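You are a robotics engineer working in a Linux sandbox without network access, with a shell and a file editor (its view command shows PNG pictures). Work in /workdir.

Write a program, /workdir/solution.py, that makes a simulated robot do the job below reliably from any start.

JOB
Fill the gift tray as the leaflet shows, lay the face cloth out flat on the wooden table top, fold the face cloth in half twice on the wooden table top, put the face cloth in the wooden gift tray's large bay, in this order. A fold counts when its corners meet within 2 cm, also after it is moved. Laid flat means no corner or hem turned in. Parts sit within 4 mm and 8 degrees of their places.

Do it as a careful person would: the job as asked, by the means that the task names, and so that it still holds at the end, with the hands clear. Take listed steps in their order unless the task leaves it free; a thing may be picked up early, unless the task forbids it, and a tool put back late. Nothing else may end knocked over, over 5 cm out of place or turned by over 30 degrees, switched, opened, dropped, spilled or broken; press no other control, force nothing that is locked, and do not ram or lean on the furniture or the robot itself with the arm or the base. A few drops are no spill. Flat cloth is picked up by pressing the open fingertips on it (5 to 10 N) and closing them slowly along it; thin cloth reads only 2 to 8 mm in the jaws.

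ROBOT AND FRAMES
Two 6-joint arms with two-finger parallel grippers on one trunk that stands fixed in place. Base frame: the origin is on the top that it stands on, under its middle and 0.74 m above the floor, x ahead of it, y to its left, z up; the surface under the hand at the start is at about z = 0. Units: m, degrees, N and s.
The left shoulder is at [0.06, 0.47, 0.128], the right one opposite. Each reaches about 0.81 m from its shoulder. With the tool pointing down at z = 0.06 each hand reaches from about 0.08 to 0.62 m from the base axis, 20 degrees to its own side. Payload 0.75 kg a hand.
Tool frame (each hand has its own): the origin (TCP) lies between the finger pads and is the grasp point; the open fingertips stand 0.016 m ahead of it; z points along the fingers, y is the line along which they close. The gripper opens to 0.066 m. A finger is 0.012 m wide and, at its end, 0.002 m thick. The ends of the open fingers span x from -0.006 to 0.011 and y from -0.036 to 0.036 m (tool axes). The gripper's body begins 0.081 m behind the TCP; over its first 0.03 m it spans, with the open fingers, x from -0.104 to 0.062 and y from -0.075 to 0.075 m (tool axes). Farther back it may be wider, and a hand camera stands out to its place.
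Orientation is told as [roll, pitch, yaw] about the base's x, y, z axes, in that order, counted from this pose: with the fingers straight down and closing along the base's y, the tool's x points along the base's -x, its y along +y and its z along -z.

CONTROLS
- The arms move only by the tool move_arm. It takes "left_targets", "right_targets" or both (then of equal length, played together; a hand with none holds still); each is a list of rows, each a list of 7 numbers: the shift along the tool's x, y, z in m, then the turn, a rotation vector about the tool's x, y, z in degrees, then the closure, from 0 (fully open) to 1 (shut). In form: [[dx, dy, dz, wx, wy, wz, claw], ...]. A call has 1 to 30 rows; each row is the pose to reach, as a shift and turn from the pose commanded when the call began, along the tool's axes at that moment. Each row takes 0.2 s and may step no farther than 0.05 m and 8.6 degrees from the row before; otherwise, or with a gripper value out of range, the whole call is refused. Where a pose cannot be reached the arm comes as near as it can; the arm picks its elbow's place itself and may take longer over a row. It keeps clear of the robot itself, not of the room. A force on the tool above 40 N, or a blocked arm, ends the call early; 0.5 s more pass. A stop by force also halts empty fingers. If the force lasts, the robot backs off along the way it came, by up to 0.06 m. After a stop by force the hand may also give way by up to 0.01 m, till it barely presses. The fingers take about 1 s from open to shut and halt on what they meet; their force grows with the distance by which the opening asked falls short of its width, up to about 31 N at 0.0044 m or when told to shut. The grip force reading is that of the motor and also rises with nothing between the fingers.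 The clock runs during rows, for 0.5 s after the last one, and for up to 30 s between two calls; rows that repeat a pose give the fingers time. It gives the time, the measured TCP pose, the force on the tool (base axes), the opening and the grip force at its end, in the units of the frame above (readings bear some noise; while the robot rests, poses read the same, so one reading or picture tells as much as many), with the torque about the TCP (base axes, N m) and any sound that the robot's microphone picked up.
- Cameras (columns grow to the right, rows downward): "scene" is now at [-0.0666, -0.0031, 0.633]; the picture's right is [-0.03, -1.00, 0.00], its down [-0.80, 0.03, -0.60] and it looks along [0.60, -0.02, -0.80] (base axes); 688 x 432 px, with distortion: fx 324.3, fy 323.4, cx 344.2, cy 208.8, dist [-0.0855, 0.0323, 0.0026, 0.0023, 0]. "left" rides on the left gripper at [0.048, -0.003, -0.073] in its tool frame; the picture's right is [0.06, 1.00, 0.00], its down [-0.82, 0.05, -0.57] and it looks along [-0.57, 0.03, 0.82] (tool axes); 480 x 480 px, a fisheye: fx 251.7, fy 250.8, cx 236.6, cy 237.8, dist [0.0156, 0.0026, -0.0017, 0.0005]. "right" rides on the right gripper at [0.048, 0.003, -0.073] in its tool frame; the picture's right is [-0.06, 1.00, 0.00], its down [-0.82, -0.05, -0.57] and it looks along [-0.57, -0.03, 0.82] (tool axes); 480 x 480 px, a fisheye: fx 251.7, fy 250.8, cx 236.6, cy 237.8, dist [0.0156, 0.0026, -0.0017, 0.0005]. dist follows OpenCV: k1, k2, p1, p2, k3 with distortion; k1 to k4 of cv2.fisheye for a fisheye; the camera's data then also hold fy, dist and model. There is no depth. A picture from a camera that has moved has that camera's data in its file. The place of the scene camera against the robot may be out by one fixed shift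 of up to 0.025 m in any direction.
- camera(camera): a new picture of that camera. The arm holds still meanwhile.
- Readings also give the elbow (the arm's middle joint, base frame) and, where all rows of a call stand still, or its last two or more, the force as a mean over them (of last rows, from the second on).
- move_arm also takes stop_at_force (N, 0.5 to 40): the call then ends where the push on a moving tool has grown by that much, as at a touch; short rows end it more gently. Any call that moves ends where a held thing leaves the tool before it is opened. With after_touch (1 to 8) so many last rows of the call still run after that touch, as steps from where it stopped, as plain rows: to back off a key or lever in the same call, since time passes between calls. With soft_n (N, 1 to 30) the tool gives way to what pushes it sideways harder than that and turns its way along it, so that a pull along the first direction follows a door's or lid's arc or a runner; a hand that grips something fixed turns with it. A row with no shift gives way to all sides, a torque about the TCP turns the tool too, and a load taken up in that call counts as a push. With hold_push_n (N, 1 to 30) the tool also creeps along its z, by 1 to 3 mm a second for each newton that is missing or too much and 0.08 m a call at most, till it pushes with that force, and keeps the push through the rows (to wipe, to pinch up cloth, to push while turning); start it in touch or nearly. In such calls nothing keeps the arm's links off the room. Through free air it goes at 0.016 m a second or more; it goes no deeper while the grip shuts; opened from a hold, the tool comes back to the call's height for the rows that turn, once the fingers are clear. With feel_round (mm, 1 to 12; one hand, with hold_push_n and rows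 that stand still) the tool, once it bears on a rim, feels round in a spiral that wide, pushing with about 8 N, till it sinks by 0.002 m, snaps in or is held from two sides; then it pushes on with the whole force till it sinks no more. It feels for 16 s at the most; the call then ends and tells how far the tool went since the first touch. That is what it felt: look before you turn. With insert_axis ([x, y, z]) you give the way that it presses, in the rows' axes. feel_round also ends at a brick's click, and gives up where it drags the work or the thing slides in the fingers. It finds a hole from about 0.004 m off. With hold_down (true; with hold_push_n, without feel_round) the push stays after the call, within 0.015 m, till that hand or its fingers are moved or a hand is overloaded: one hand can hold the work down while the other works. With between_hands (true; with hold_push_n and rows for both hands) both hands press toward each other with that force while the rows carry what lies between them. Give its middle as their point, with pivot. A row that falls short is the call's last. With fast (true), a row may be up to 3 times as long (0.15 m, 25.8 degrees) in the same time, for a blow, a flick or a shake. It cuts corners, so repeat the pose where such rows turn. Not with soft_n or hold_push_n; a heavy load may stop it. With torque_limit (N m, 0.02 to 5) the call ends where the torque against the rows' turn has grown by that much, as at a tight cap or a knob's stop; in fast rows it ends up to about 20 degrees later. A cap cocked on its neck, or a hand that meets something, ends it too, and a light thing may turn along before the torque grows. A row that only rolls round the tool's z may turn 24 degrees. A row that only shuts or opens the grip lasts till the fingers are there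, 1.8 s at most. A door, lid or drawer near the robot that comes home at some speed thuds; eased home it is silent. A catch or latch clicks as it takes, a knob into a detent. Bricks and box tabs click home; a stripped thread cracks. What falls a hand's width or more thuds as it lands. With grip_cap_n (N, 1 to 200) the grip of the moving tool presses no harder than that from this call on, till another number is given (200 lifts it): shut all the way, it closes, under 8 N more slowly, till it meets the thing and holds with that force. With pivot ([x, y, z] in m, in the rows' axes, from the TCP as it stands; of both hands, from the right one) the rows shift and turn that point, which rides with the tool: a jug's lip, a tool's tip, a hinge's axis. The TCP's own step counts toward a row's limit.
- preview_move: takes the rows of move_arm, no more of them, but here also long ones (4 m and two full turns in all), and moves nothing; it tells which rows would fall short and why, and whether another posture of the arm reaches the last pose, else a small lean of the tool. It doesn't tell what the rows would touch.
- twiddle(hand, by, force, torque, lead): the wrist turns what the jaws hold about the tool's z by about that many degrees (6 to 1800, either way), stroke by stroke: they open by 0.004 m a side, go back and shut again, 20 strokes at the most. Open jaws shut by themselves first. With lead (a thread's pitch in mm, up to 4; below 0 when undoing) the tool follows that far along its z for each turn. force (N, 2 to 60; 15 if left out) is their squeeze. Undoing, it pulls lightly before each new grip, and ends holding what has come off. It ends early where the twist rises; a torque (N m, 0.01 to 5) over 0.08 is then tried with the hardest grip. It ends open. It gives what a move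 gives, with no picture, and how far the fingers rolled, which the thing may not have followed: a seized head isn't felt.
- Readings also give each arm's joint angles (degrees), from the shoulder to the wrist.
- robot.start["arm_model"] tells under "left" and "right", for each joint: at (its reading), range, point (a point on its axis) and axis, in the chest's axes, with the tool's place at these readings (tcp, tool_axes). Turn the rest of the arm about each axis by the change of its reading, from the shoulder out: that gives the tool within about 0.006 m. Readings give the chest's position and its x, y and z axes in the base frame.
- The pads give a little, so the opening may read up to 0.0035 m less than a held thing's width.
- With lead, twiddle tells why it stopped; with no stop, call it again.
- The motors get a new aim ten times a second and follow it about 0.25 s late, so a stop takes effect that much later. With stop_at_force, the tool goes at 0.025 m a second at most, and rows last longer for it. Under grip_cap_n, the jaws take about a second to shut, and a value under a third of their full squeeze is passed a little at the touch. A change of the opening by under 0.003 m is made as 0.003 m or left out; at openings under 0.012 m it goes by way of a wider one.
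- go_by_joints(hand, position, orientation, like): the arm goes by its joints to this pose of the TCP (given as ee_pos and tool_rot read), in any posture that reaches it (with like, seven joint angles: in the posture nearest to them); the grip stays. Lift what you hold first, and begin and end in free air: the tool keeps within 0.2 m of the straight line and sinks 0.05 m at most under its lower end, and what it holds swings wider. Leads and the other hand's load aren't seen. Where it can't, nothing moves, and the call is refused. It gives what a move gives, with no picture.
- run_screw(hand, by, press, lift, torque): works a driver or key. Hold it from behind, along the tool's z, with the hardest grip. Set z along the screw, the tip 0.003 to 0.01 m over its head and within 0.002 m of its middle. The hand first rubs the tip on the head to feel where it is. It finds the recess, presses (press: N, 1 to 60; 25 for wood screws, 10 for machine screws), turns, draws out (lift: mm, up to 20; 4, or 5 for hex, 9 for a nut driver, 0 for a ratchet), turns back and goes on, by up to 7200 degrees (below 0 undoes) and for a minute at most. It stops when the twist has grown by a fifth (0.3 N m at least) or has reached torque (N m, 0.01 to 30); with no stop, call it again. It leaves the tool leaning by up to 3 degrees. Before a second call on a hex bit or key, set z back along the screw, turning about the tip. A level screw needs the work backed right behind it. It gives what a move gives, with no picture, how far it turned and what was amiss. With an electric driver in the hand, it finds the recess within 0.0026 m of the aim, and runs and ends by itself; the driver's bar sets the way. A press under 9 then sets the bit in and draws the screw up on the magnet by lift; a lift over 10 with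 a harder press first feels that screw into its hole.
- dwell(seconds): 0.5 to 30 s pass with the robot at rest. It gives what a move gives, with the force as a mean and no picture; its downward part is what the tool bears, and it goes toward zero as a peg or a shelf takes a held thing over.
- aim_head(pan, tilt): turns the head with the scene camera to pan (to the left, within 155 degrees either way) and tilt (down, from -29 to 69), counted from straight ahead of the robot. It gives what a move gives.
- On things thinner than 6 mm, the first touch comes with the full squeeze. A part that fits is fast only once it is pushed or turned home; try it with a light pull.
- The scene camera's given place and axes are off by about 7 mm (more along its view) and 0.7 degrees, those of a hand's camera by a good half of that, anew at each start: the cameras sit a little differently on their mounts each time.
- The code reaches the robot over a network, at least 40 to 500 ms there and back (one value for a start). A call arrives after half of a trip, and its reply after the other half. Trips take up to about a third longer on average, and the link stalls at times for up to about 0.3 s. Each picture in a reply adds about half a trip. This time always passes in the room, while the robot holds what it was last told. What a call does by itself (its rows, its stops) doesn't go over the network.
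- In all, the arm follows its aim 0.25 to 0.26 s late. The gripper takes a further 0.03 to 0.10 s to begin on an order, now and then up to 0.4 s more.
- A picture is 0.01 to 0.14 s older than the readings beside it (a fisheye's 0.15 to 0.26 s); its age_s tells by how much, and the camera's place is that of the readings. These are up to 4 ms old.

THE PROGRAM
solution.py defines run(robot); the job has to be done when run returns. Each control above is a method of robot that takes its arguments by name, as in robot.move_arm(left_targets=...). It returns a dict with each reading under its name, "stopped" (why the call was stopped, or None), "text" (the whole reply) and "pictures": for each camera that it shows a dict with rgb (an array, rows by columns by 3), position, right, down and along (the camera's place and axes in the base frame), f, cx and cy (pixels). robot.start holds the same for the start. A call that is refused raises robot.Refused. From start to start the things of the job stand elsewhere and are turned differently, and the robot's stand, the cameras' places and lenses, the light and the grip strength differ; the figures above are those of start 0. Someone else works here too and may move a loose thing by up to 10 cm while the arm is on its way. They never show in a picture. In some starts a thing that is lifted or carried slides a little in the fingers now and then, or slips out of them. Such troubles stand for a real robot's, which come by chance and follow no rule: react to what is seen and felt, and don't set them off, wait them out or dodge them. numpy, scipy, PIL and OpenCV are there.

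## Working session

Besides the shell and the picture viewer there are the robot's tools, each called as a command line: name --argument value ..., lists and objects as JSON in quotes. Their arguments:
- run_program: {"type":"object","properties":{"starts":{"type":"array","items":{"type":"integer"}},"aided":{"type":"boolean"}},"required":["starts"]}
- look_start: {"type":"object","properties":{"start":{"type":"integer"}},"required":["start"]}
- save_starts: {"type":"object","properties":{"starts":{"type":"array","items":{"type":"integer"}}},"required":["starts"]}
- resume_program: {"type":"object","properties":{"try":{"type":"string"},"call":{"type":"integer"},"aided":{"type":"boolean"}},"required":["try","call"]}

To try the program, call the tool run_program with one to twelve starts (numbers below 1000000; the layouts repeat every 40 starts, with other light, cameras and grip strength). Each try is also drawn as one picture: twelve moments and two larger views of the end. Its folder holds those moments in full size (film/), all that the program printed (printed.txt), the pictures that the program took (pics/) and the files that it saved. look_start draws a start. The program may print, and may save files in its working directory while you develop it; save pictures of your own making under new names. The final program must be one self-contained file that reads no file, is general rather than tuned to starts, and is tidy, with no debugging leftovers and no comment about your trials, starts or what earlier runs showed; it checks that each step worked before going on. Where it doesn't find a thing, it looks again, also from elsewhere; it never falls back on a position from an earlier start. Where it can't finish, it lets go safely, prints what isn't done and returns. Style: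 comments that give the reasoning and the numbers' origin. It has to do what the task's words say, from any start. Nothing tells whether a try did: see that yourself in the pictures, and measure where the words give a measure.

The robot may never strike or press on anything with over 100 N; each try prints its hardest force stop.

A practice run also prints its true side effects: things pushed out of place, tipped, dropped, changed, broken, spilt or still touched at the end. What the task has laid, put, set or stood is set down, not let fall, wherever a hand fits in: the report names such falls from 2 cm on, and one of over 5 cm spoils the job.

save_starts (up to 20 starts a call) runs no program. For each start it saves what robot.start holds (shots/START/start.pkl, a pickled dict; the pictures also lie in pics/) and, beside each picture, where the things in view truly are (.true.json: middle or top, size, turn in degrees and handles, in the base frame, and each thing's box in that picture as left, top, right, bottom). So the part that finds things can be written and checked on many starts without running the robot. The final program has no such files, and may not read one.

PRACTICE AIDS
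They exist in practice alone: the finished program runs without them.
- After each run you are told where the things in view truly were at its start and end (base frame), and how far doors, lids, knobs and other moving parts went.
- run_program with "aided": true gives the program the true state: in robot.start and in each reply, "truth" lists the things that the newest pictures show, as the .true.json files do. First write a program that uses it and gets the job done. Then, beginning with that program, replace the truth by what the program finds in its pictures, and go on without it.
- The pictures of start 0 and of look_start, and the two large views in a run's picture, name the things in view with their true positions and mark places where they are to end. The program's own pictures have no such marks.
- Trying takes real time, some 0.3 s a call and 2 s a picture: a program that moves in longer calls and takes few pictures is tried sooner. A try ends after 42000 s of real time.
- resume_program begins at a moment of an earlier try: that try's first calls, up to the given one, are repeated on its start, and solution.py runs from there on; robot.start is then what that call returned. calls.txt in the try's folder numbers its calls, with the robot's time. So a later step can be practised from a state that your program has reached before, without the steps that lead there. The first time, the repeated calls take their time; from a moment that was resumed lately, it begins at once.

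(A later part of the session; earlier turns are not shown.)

```bash
cd /workdir; cat src/f_parts.py | grep -v '#dbg$'
```

```text
from e_cal import *
# ----------------------------------------------------------------------------
# Filling the tray, in the leaflet's order: the dish into the oblong pocket, the
# soap onto the dish, the tin into the round pocket, all with their tops up.
# ----------------------------------------------------------------------------
LEAN = 15           # the hand leans back from the leaflet, which stands right behind the parts
GRIP_DEPTH = 0.012  # fingertips below a part's top: they stay clear of the rim that it goes into
GRIP_FORCE = 14     # some twenty times a part's weight, and gentle on the soap
CARRY_HEIGHT = 0.055    # of a part's foot: just over the tray's walls and the other parts
UPRIGHT = 24        # a part that leans no more, as on the board's edge, is picked as it stands
TURN_HEIGHT = 0.125     # of the TCP: it clears a part that has fallen onto others, or carries one any way up
PAST_MIDDLE = 0.007     # a fallen part is held by its middle; fingertips that stop short would squeeze the tin out
OFF_MIDDLE = 0.018      # so far along a part it may be gripped, where a neighbour leaves no room at its middle
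FREE_SPOTS = vec([0.26, 0.03], [0.26, -0.02], [0.34, 0.08])     # on the bare table, where a part can be turned
WIDE_SEARCH = 14, 10, 6, 4, 2, 2    # pixels within which edges are sought, round by round, after a rough guess
HAND_BODY = Model([Solid(rectangle(-0.104, 0.062, -0.075, 0.075), -0.111, -0.081, BLACK)], 0.01)    # tool frame


def raised(tool):
    return pose(at(tool[:2, 3], TURN_HEIGHT), tool[:3, :3])


def plumb_over(tool):
    """Raised, with the fingers straight down and the jaws turned as they were."""
    return pose(at(tool[:2, 3], TURN_HEIGHT), down(heading(tool[:2, 1]) - 90))


class Part:
    def __init__(self, name, model, size, areas, spot, seat, rim):
        self.name, self.model, self.skin, self.size = name, model, SKINS[model], vec(*size)
        self.width, _, self.height = size
        self.areas = areas                          # of its colour patch, m2
        self.spot, self.seat, self.rim = spot, seat, rim    # its place in the tray; heights of floor and rim there
        self.round = model is TIN
        self.pose = self.last_touched = None        # None while not known
        self.upright = True                         # it can be trusted to be so till it has been in the jaws

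    def ways_to_turn(self):
        """Grips on the part, each with its best way down.  Gives a cost, counted in turns that are left to
        do, the tool's pose, the width in the jaws, and the tool's lean and the part's height at the end."""
        for spin in range(0, 360, 15) if self.round else (0, 180):
            x, y, z, middle = (self.pose @ pose(UP * self.height / 2, turn(UP * spin)))[:3].T
            # Which way may be up, how tall the part stands then, and how many turns that is from upright.
            stands = list(zip((z, y, -y, -z, x, -x), self.size[[2, 1, 1, 2, 0, 0]], (0, 1, 1, 2, 2, 2)))
            jaws = [(way, width) for way, width in ((x, self.width), (z, self.height), (-z, self.height))
                    if abs(way[2]) < 0.72]      # they close at 45 degrees from level at the most
            shifts = [0 * y] + [OFF_MIDDLE * y, -OFF_MIDDLE * y] * (not self.round)
            shifts += [0.013 * UP] * int(not self.round or abs(z[2]) > 0.9)     # a shallow grip, above the tray's wall
            for (closing, width), shift, lean in itertools.product(jaws, shifts, (0, -20, 20, -40, 50)):
                fingers = turn(-lean * closing) @ unit(closing * closing[2] - UP)
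                R = np.column_stack([np.cross(closing, fingers), closing, fingers])
                ends = [(left, heading(-up @ R[:, ::-2]), tall) for up, tall, left in stands if abs(up @ closing) < 0.5]
                # Beyond these leans the hand's body would meet the table.
                left, end_lean, tall = min(end for end in ends if -42 < end[1] < 52)
                yield (left + 1.5 * shift.any() + abs(closing[2]) + 0.003 * (abs(lean) + abs(end_lean)),
                       pose(middle + shift + PAST_MIDDLE * fingers, R) @ pose(-FINGERTIP), width, end_lean, tall)


class Filler:
    def __init__(self, body, tray):
        self.body, self.arm, self.tray = body, body.left, tray
        self.dish, self.soap, self.tin = self.parts = [
            Part('soap dish', DISH, (0.0555, 0.085, 0.032), (0.001, 0.014), OBLONG_POCKET, FLOOR, INSERT_TOP),
            Part('soap', SOAP, (0.043, 0.071, 0.026), (0.0004, 0.008), OBLONG_POCKET, FLOOR + SLATS, FLOOR + 0.032),
            Part('tin', TIN, (0.046, 0.046, 0.034), (0.0003, 0.003), ROUND_POCKET, FLOOR, INSERT_TOP)]
        self.farthest = tray[0, 3] + 0.1    # x of the farthest thing seen: the leaflet stands right behind that
        self.wall = np.inf                  # y of the table's left edge
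        self.grips_tried = []               # on fallen parts
        self.tray_seen = False              # in the last picture of a held part

    # ---- seeing ----

    def others(self, part=None):
        return [(TRAY, self.tray)] + [(p.model, p.pose) for p in self.parts if p is not part and p.pose is not None]

    def move_tray(self, T):
        for part in [p for p in self.parts if self.in_place(p)]:
            part.pose = T @ np.linalg.inv(self.tray) @ part.pose
        self.tray = T

    def track_tray(self, view, carried=()):
        """Brings the tray's pose up to date, as this very camera sees it."""
        extra = list(carried) + view.fingers
        rest = self.others()[1:] + extra
        T, share, count = fit_pose(view, TRAY, self.tray, rest, 0.003, 0.4, 1, (6, 4, 2, 2))
        if share < 0.4 or count < 40:
            self.seek_tray(view, extra) or self.seek_tray(self.body.look())
            return False
        self.move_tray(T)
        return True

    def seek_tray(self, view, extra=()):
        """Finds the tray where it was or, if someone has moved it, anywhere in the picture."""
        def on_table(T, rest):
            return fit_pose(view, TRAY, levelled(T), rest, (0.005, 0.005, 0.0005), 0.1, 1, (6, 4, 2, 2))

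        T, share, _ = on_table(self.tray, self.others()[1:] + list(extra))
        if share < 0.4:
            T = find_tray(view, extra)
            if T is None:
                return False
            T = on_table(T, list(extra))[0]
        self.move_tray(T)
        return True

    def place_of(self, part, near):
        """The part's pose in its place, turned as little as may be from the pose `near`."""
        base = self.tray @ pose(at(part.spot, part.seat))
        if part is self.soap and self.in_place(self.dish):      # half way to the dish, lest both plays add up
            seen = np.linalg.inv(self.tray) @ self.dish.pose
            base = self.tray @ flat_pose((seen[:2, 3] + part.spot) / 2, part.seat, yaw_of(seen))
        spin = yaw_of(np.linalg.inv(base) @ near)
        return base @ pose(np.zeros(3), turn(UP * (spin if part.round else 180 * round(spin / 180))))

    def in_place(self, part):
        """Seated, with a margin to the 4 mm and 8 degrees that are allowed."""
        if part.pose is None:
            return False
        d = offset(part.pose, self.place_of(part, part.pose))
        return np.linalg.norm(d[:2]) < 0.0032 and abs(d[2]) < 0.0025 and np.linalg.norm(d[3:]) < 5

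    def find(self, view, part):
        T, share = search(view, part.model, part.areas, [0] if part.round else range(0, 180, 15),
                          self.others(part) + view.fingers, z=0.006, tilt=6, rise=0.008, where=self.is_near)
        if share < 0.45 or not -0.015 < T[2, 3] < 0.065:
            return None
        self.farthest = max(self.farthest, T[0, 3])
        return T

    def is_near(self, xy):
        """Whether that is on the table before the arm; what seems to lie beyond is a picture on the leaflet."""
        return xy[0] > 0.13 and xy[1] < self.wall and np.linalg.norm(xy - self.arm.shoulder[:2]) < 0.58

    def survey(self):
        """Looks with the head for the tray and for the upright parts that are not yet in it.  Gives that view."""
        park(self.body, self.arm)
        view = self.body.look()
        self.seek_tray(view)
        for table in blobs(view, view.mask(is_wood), 0, 0.3, 9)[:1]:
            self.wall = table[np.abs(table[:, 0] - self.tray[0, 3]) < 0.15, 1].max()
        for part in [p for p in self.parts if not self.in_place(p)]:
            part.pose = None
            part.pose = self.find(view, part)
        return view

    def look_round(self, xy):
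        """The hand's views of a spot from three sides."""
        views = []
        for yaw in heading(xy - self.arm.shoulder[:2]) + vec(-110, 0, 110):
            # The hand's body stands out by up to 0.13 m: that keeps it off the trunk and the wall.
            station = np.clip(xy - 0.06 * toward(yaw), (0.19, -1), (self.farthest, self.wall - 0.14))
            if self.arm.reaches(pose(at(station, TURN_HEIGHT), down(yaw))):
                self.travel(pose(at(station, TURN_HEIGHT), down(yaw)), TURN_HEIGHT, opening=FULL_OPENING)
                views.append(self.body.look(self.arm))
        return views

    def locate(self, part):
        """Finds a lost part in any attitude.  The hand looks round each patch of its colours that a picture
        has shown, beginning near where it was touched last; without one, round that spot and the tray."""
        head = self.survey()
        spots = [] if part.pose is None else [part.pose[:2, 3]]
        last = self.tray[:2, 3] if part.last_touched is None else part.last_touched
        if spots and part.upright and np.linalg.norm(spots[0] - last) > 0.025:
            return      # someone has merely moved it
        part.pose, views, tried = None, [head], []
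        for anywhere in [last] + [self.tray[:2, 3] + (0.1, y) for y in (0, -0.18, 0.18)]:
            spots += [xy for view in views for xy in part.skin.patches(view, self.others() + view.fingers)]
            spots = [xy for xy in spots if self.is_near(xy) and all(np.linalg.norm(xy - old) > 0.025 for old in tried)]
            tried.append(min(spots, key=lambda xy: np.linalg.norm(xy - last), default=anywhere))
            views = [head] + self.look_round(tried[-1])
            scenes = [self.others() + view.fingers for view in views]
            T, agreement = part.skin.locate(views, scenes, tried[-1])
            # It must rest on something, if only on the 8 mm board.
            if agreement > 0.35 and len(views) > 2 and self.room(apply(T, part.model.points), part) < 0.016:
                part.pose = self.refined(part, T, views[1:]) if tilt_of(T) < 2 * UPRIGHT else T
                part.upright = tilt_of(part.pose) < UPRIGHT
                return
        raise Trouble('the %s was not found' % part.name)

    def refined(self, part, T, views):
        """A nearly level part's pose by its edges, if they fit near the rough pose T."""
        def best(fits):
            return max(fits, key=lambda result: result[1] * (result[2] > 40))

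        def fits_of(model):     # one for each view
            return [best(fit_pose(view, model, start, self.others() + view.fingers, 0.006, 10, 6, WIDE_SEARCH)
                         for start in (T, flat_pose(T[:2, 3], T[2, 3], yaw_of(T)))) for view in views]

        upright = fits_of(part.model)
        if part is self.dish:   # it shows its slats from below too; there its two feet make a tenth more edges fit
            overturned = fits_of(DISH_OVERTURNED)
            if np.mean([a[1] - b[1] for a, b in zip(overturned, upright)]) > 0.03:
                return best(overturned)[0] @ pose(UP * part.height, turn([180, 0, 0]))
        fitted, share, _ = best(upright)
        return fitted if share > 0.65 else T

    def follow(self, view, part, guess, reach):
        """Fits the part near where it should be.  None if it isn't there."""
        rest = self.others(part) + view.fingers
        spin = 0.01 if part.round else 4
        best = fit_pose(view, part.model, guess, rest, 0.004, 4, spin)
        if best[1] < 0.6:
            spins = [0] if part.round else [0, -12, 12]
            start = match(view, part.model, [guess @ pose(np.zeros(3), turn(UP * a)) for a in spins], rest, reach)[0]
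            best = max(best, fit_pose(view, part.model, start, rest, 0.008, 8, 2 * spin, WIDE_SEARCH),
                       key=lambda result: result[1])
        return best[0] if best[1] > 0.45 and best[2] > 20 else None

    # ---- picking ----

    def room(self, points, part):
        """Least gap between the points and the table or any known thing but the part."""
        gaps = [s.gaps(apply(np.linalg.inv(T), points)) for model, T in self.others(part) for s in model.solids]
        return np.min(gaps + [points[:, 2]])

    def clearance(self, tool, opening, part):
        """The hand's room, also toward the wall and the leaflet."""
        points = apply(tool, np.vstack([finger_model(opening, -0.025, 0.016).points, HAND_BODY.points]))
        x, y, _ = points.max(0)
        return min(self.room(points, part), self.wall - y, max(self.farthest, tool[0, 3]) + 0.09 - x)

    def choose_grip(self, part, opening):
        """The tool's pose in the part's frame: across its width, where the fingers have room."""
        outward = heading(part.pose[:3, 3] - self.arm.shoulder)
        grips = []
        spins, shifts = (range(0, 360, 15), [0]) if part.round else ((90, 270), (0, OFF_MIDDLE, -OFF_MIDDLE))
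        for spin, shift, lean in itertools.product(spins, shifts, (LEAN, 25, 5)):
            grip = tips_at((0, shift), part.height - GRIP_DEPTH, down(spin, lean, spin))
            tool = part.pose @ grip
            if all(self.arm.reaches(pose(UP * z) @ tool) for z in (0, 0.08)):
                awkward = (abs(wrap(heading(-tool[:2, 0]) - outward / 2)) + 4 * abs(lean - LEAN) + 100 * (shift != 0)
                           + 0.2 * np.linalg.norm(offset(tool, self.arm.aim)[3:]))
                grips.append((min(self.clearance(tool, opening, part), 0.006) - 0.00004 * awkward, grip))
        if not grips:
            raise Trouble('the %s is out of reach' % part.name)
        return max(grips, key=lambda g: g[0])[1]

    def travel(self, T, height, **options):
        """Up to `height` (of the TCP), across, and down to T."""
        here = self.arm.aim
        return self.body.go(self.arm, pose(UP * max(0, height - here[2, 3])) @ here,
                            pose(UP * max(0, height - T[2, 3])) @ T, T, **options)

    def pick(self, part):
        """Takes the part.  Gives its pose in the tool frame, or None if it wasn't there to be taken."""
        body, arm = self.body, self.arm
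        opening = min(part.width + 0.012, FULL_OPENING)
        # Look from 6 cm above, then with the fingertips just over its top, till it lies between them.
        rise = 0.065
        for _ in range(6):
            if rise > 0.05:
                grip = self.choose_grip(part, opening)
                self.travel(pose(UP * rise) @ part.pose @ grip, 0.10, opening=opening)
            else:
                body.go(arm, pose(rise * part.pose[:3, 2]) @ part.pose @ grip)
                body.settle([arm])
            view = body.look(arm)
            before, part.pose = part.pose, self.follow(view, part, part.pose, 30)
            if part.pose is None:
                part.pose, rise = self.find(view, part), 0.065
                if part.pose is None:
                    return None
                continue
            d = offset(part.pose @ grip, before @ grip)
            if rise < 0.05 and np.linalg.norm(d[:3]) < 0.003 and np.linalg.norm(d[3:]) < 5:
                break
            if np.linalg.norm(d[:3]) < 0.02:
                grip, rise = self.choose_grip(part, opening) if rise > 0.05 else grip, GRIP_DEPTH + 0.012
        else:
            return None
        return self.grasp(part, part.pose @ grip, part.width)

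    def grasp(self, part, tool, width):
        """Comes down round the part and shuts the jaws.  Gives its pose in the tool frame, or None."""
        body, arm = self.body, self.arm
        for force in (8, 10):       # the joints' friction can pass for a touch, but hardly twice
            stopped = body.go(arm, tool, step=0.005, stop_at_force=force)
            if not stopped or np.linalg.norm(offset(arm.pose, tool)[:3]) < 0.004:
                body.grip([arm], 0, grip_cap_n=GRIP_FORCE)
                break
        if not self.holds(width):
            self.let_go(width)
            return None
        held, part.pose, part.upright = np.linalg.inv(arm.pose) @ part.pose, None, False
        held[1, 3] -= apply(held, part.skin.middle)[1]      # the jaws have centred it
        return held

    def holds(self, width):
        return -0.007 < self.arm.width - width < 0.003      # the pads give, and they may miss the dish's feet

    def let_go(self, width):
        self.body.grip([self.arm], max(width + 0.011, self.arm.width))
        self.body.go(self.arm, pose(UP * 0.05) @ self.arm.pose, step=0.012)

    # ---- placing ----

    def see_held(self, part, held):
        """The held part and the tray in one picture, so that the camera's own errors drop out."""
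        if not self.holds(part.width):
            return None
        view = self.body.look(self.arm)
        T = self.follow(view, part, view.tool @ held, 40)
        if T is not None:
            held = np.linalg.inv(view.tool) @ T
        self.tray_seen = self.track_tray(view, [(part.model, view.tool @ held)])
        return held

    def lower(self, seat):
        """Down to the touch.  The joints' friction scatters the hand by more than the clearance,
        so a part that the rim holds up is stirred about under a light push till it slips in."""
        body, arm = self.body, self.arm
        body.go(arm, seat, step=0.0025, stop_at_force=5, touching=True)
        for angle in (0, 90):
            if arm.pose[2, 3] > seat[2, 3] + 0.0045:
                aside = 0.0035 * at(toward(yaw_of(self.tray) + 90 + angle), 0)
                body.go(arm, *[pose(k * aside + 0.001 * UP) @ seat for k in (1, -1, 0)], step=0.002, touching=True)

    def put(self, part, held):
        """Sets the held part into its place and lets go.  Gives its pose then, or None if it got lost."""
        body, arm = self.body, self.arm
        # It is turned so that the hand ends up facing ahead, as near as the part's symmetry allows.
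        ahead = pose(np.zeros(3), down(0, LEAN)) @ held
        # Going down, the leaning hand strays ahead, onto a pocket's far rim; the soap settles back once let go.
        bias = vec(0.0005 if part is self.soap else -0.0005, 0, 0)

        def tool_at(z):
            return pose(bias + UP * (z - part.seat)) @ self.place_of(part, ahead) @ np.linalg.inv(held)

        z = over = CARRY_HEIGHT + 0.01 * (part is not self.dish)
        hover = part.rim + 0.003
        self.travel(tool_at(over), tool_at(over)[2, 3], step=0.025)
        for _ in range(16):
            held = self.see_held(part, held)
            if held is None:
                return None
            d = offset(arm.pose @ held, self.place_of(part, arm.pose @ held))
            if z < hover:
                highest = apply(arm.pose @ held, part.model.solids[0].low)[:, 2].max() - self.tray[2, 3]
                if np.linalg.norm(d[:2]) < 0.005 and highest < part.rim - 0.002:
                    break
                # Caught on the rim, it tips toward the side where there is room.
                tipped = at((arm.pose @ held)[:2, 2] - self.tray[:2, 2], 0)
                bias = np.clip(bias + np.clip(tipped / 0.04, -1, 1) * 0.001, -0.003, 0.003)
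            aligned = np.linalg.norm((d[:3] - bias)[:2]) < 0.0015 and np.linalg.norm(d[3:]) < 2
            if z == hover and self.tray_seen and aligned:
                z = part.seat - 0.002       # aimed a little low, to make sure of the touch
                self.lower(tool_at(z))
            else:
                z = hover if self.tray_seen else over
                body.go(arm, tool_at(z), step=0.012)
                body.settle([arm], 0.001, 5)
        else:
            body.go(arm, pose(-UP * 0.06) @ arm.aim, step=0.004, stop_at_force=5, touching=True)
        part.pose = arm.pose @ held
        self.let_go(part.width)
        view = body.look(arm)
        self.track_tray(view)
        return self.follow(view, part, part.pose, 30)

    # ---- setting a fallen part upright ----

    def plan_turn(self, part):
        """The tool's pose and the jaws' width for the grip, and its pose for setting the part down on
        a free spot, that bring it nearest to upright."""
        def cost(tool, width):      # a millimetre too little room weighs as much as another turn
            if not all(map(self.arm.reaches, (tool, raised(tool), plumb_over(tool)))):
                return np.inf
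            room = min(self.clearance(tool, min(width + play, FULL_OPENING), part) for play in (0.016, 0.004))
            return 1000 * max(0.003 - room, 0) + 40 * max(0.012 - room, 0) + 0.001 * abs(self.arm.joints(tool)[5])

        def free_radius(xy):        # a leaning hand needs 0.17 m
            points = np.vstack([apply(T, model.points) for model, T in self.others(part)])
            return min(0.17, np.linalg.norm(points[:, :2] - xy, axis=1).min())

        def failures(tool):         # if a part still lies where a like grip was tried, that grip has failed
            return sum(np.linalg.norm(offset(tool, old) / np.repeat((0.01, 25), 3)) < 1 for old in self.grips_tried)

        _, tool, width, lean, tall = min(part.ways_to_turn(),
                                         key=lambda way: way[0] + cost(*way[1:3]) + failures(way[1]))
        if np.isinf(cost(tool, width)):
            raise Trouble('the %s is out of reach' % part.name)
        self.grips_tried.append(tool)
        # Leaning along the arm would straighten the wrist, so the part's width is laid along the arm.
        xy = max(FREE_SPOTS, key=free_radius)
        yaws = heading(xy - self.arm.shoulder[:2]) + vec(90, -90, 90 * (width == part.width))
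        middle = apply(np.linalg.inv(tool) @ part.pose, UP * part.height / 2)
        ends = [pose(at(xy, tall / 2), down(yaw, lean, yaw)) @ pose(-middle) for yaw in yaws]
        return tool, width, min(ends, key=lambda end: cost(end, width))

    def turn_up(self, part):
        """Takes a part that leans or has fallen over, turns it by up to a right angle and sets it down."""
        body, arm = self.body, self.arm

        def go_over(T, rise, **options):      # on the way between two leans the fingers point down
            way = raised(arm.aim), plumb_over(arm.aim), plumb_over(T), raised(T), pose(UP * rise) @ T
            if body.go(arm, *way, step=0.025, **options):
                raise Trouble('the %s could not be turned' % part.name)
            body.settle([arm], 0.0015, 4)

        tool, width, end = self.plan_turn(part)
        top = apply(part.pose, part.model.points)[:, 2].max()
        go_over(tool, top + 0.02 - tips_of(tool)[2], opening=width + 0.016)
        if self.grasp(part, tool, width) is not None:
            go_over(end, 0.012)
            for force in (6, 7):
                if tips_of(arm.pose)[2] > tips_of(end)[2] + 0.003:
                    body.go(arm, pose(-UP * 0.002) @ end, step=0.003, stop_at_force=force, touching=True)
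            self.let_go(width + 0.005)
        part.pose = None
        go_over(plumb_over(arm.aim), 0)

    # ---- the whole ----

    def inspect(self):
        """A look from the hand into the tray, to see whether its parts are still in place."""
        x, y = self.tray[:2, 3]
        self.travel(pose((x - 0.02, y, 0.19), down(0)), 0.19)
        view = self.body.look(self.arm)
        if not any(self.track_tray(view) for _ in range(2)):
            raise Trouble('the gift tray was not found')
        for part in (self.tin, self.soap, self.dish):
            hidden = part is self.dish and self.in_place(self.soap)
            if self.in_place(part) and not hidden:
                seen = self.follow(view, part, part.pose, 10)
                # From up here it is seen to some 2 mm and 3 degrees only.
                if seen is None or np.linalg.norm(offset(seen, part.pose) / np.repeat((0.004, 7), 3)) > 1:
                    part.pose = seen

    def handle(self, part):
        """Brings a part whose pose is known one step on: upright, or else into its place."""
        placed = None
        try:
            if tilt_of(part.pose) > UPRIGHT:
                self.turn_up(part)
            else:
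                held = self.pick(part)
                placed = None if held is None else self.put(part, held)
        finally:
            part.pose, part.last_touched = placed, tips_of(self.arm.pose)[:2]

    def advance(self):
        """Takes the next step that the first missing part needs.  True once none is missing."""
        for part in [p for p in self.parts if not self.in_place(p)][:1]:
            if part.pose is None:
                self.locate(part)
            if not self.in_place(part):     # it may have fallen right into its place
                self.handle(part)
            if all(map(self.in_place, self.parts)):
                self.inspect()
        return all(map(self.in_place, self.parts))

    def fill(self):
        if not self.body.persist(self.advance, 16):     # without any trouble it takes three steps
            raise Trouble('not in its place: the ' + ', the '.join(p.name for p in self.parts if not self.in_place(p)))
```

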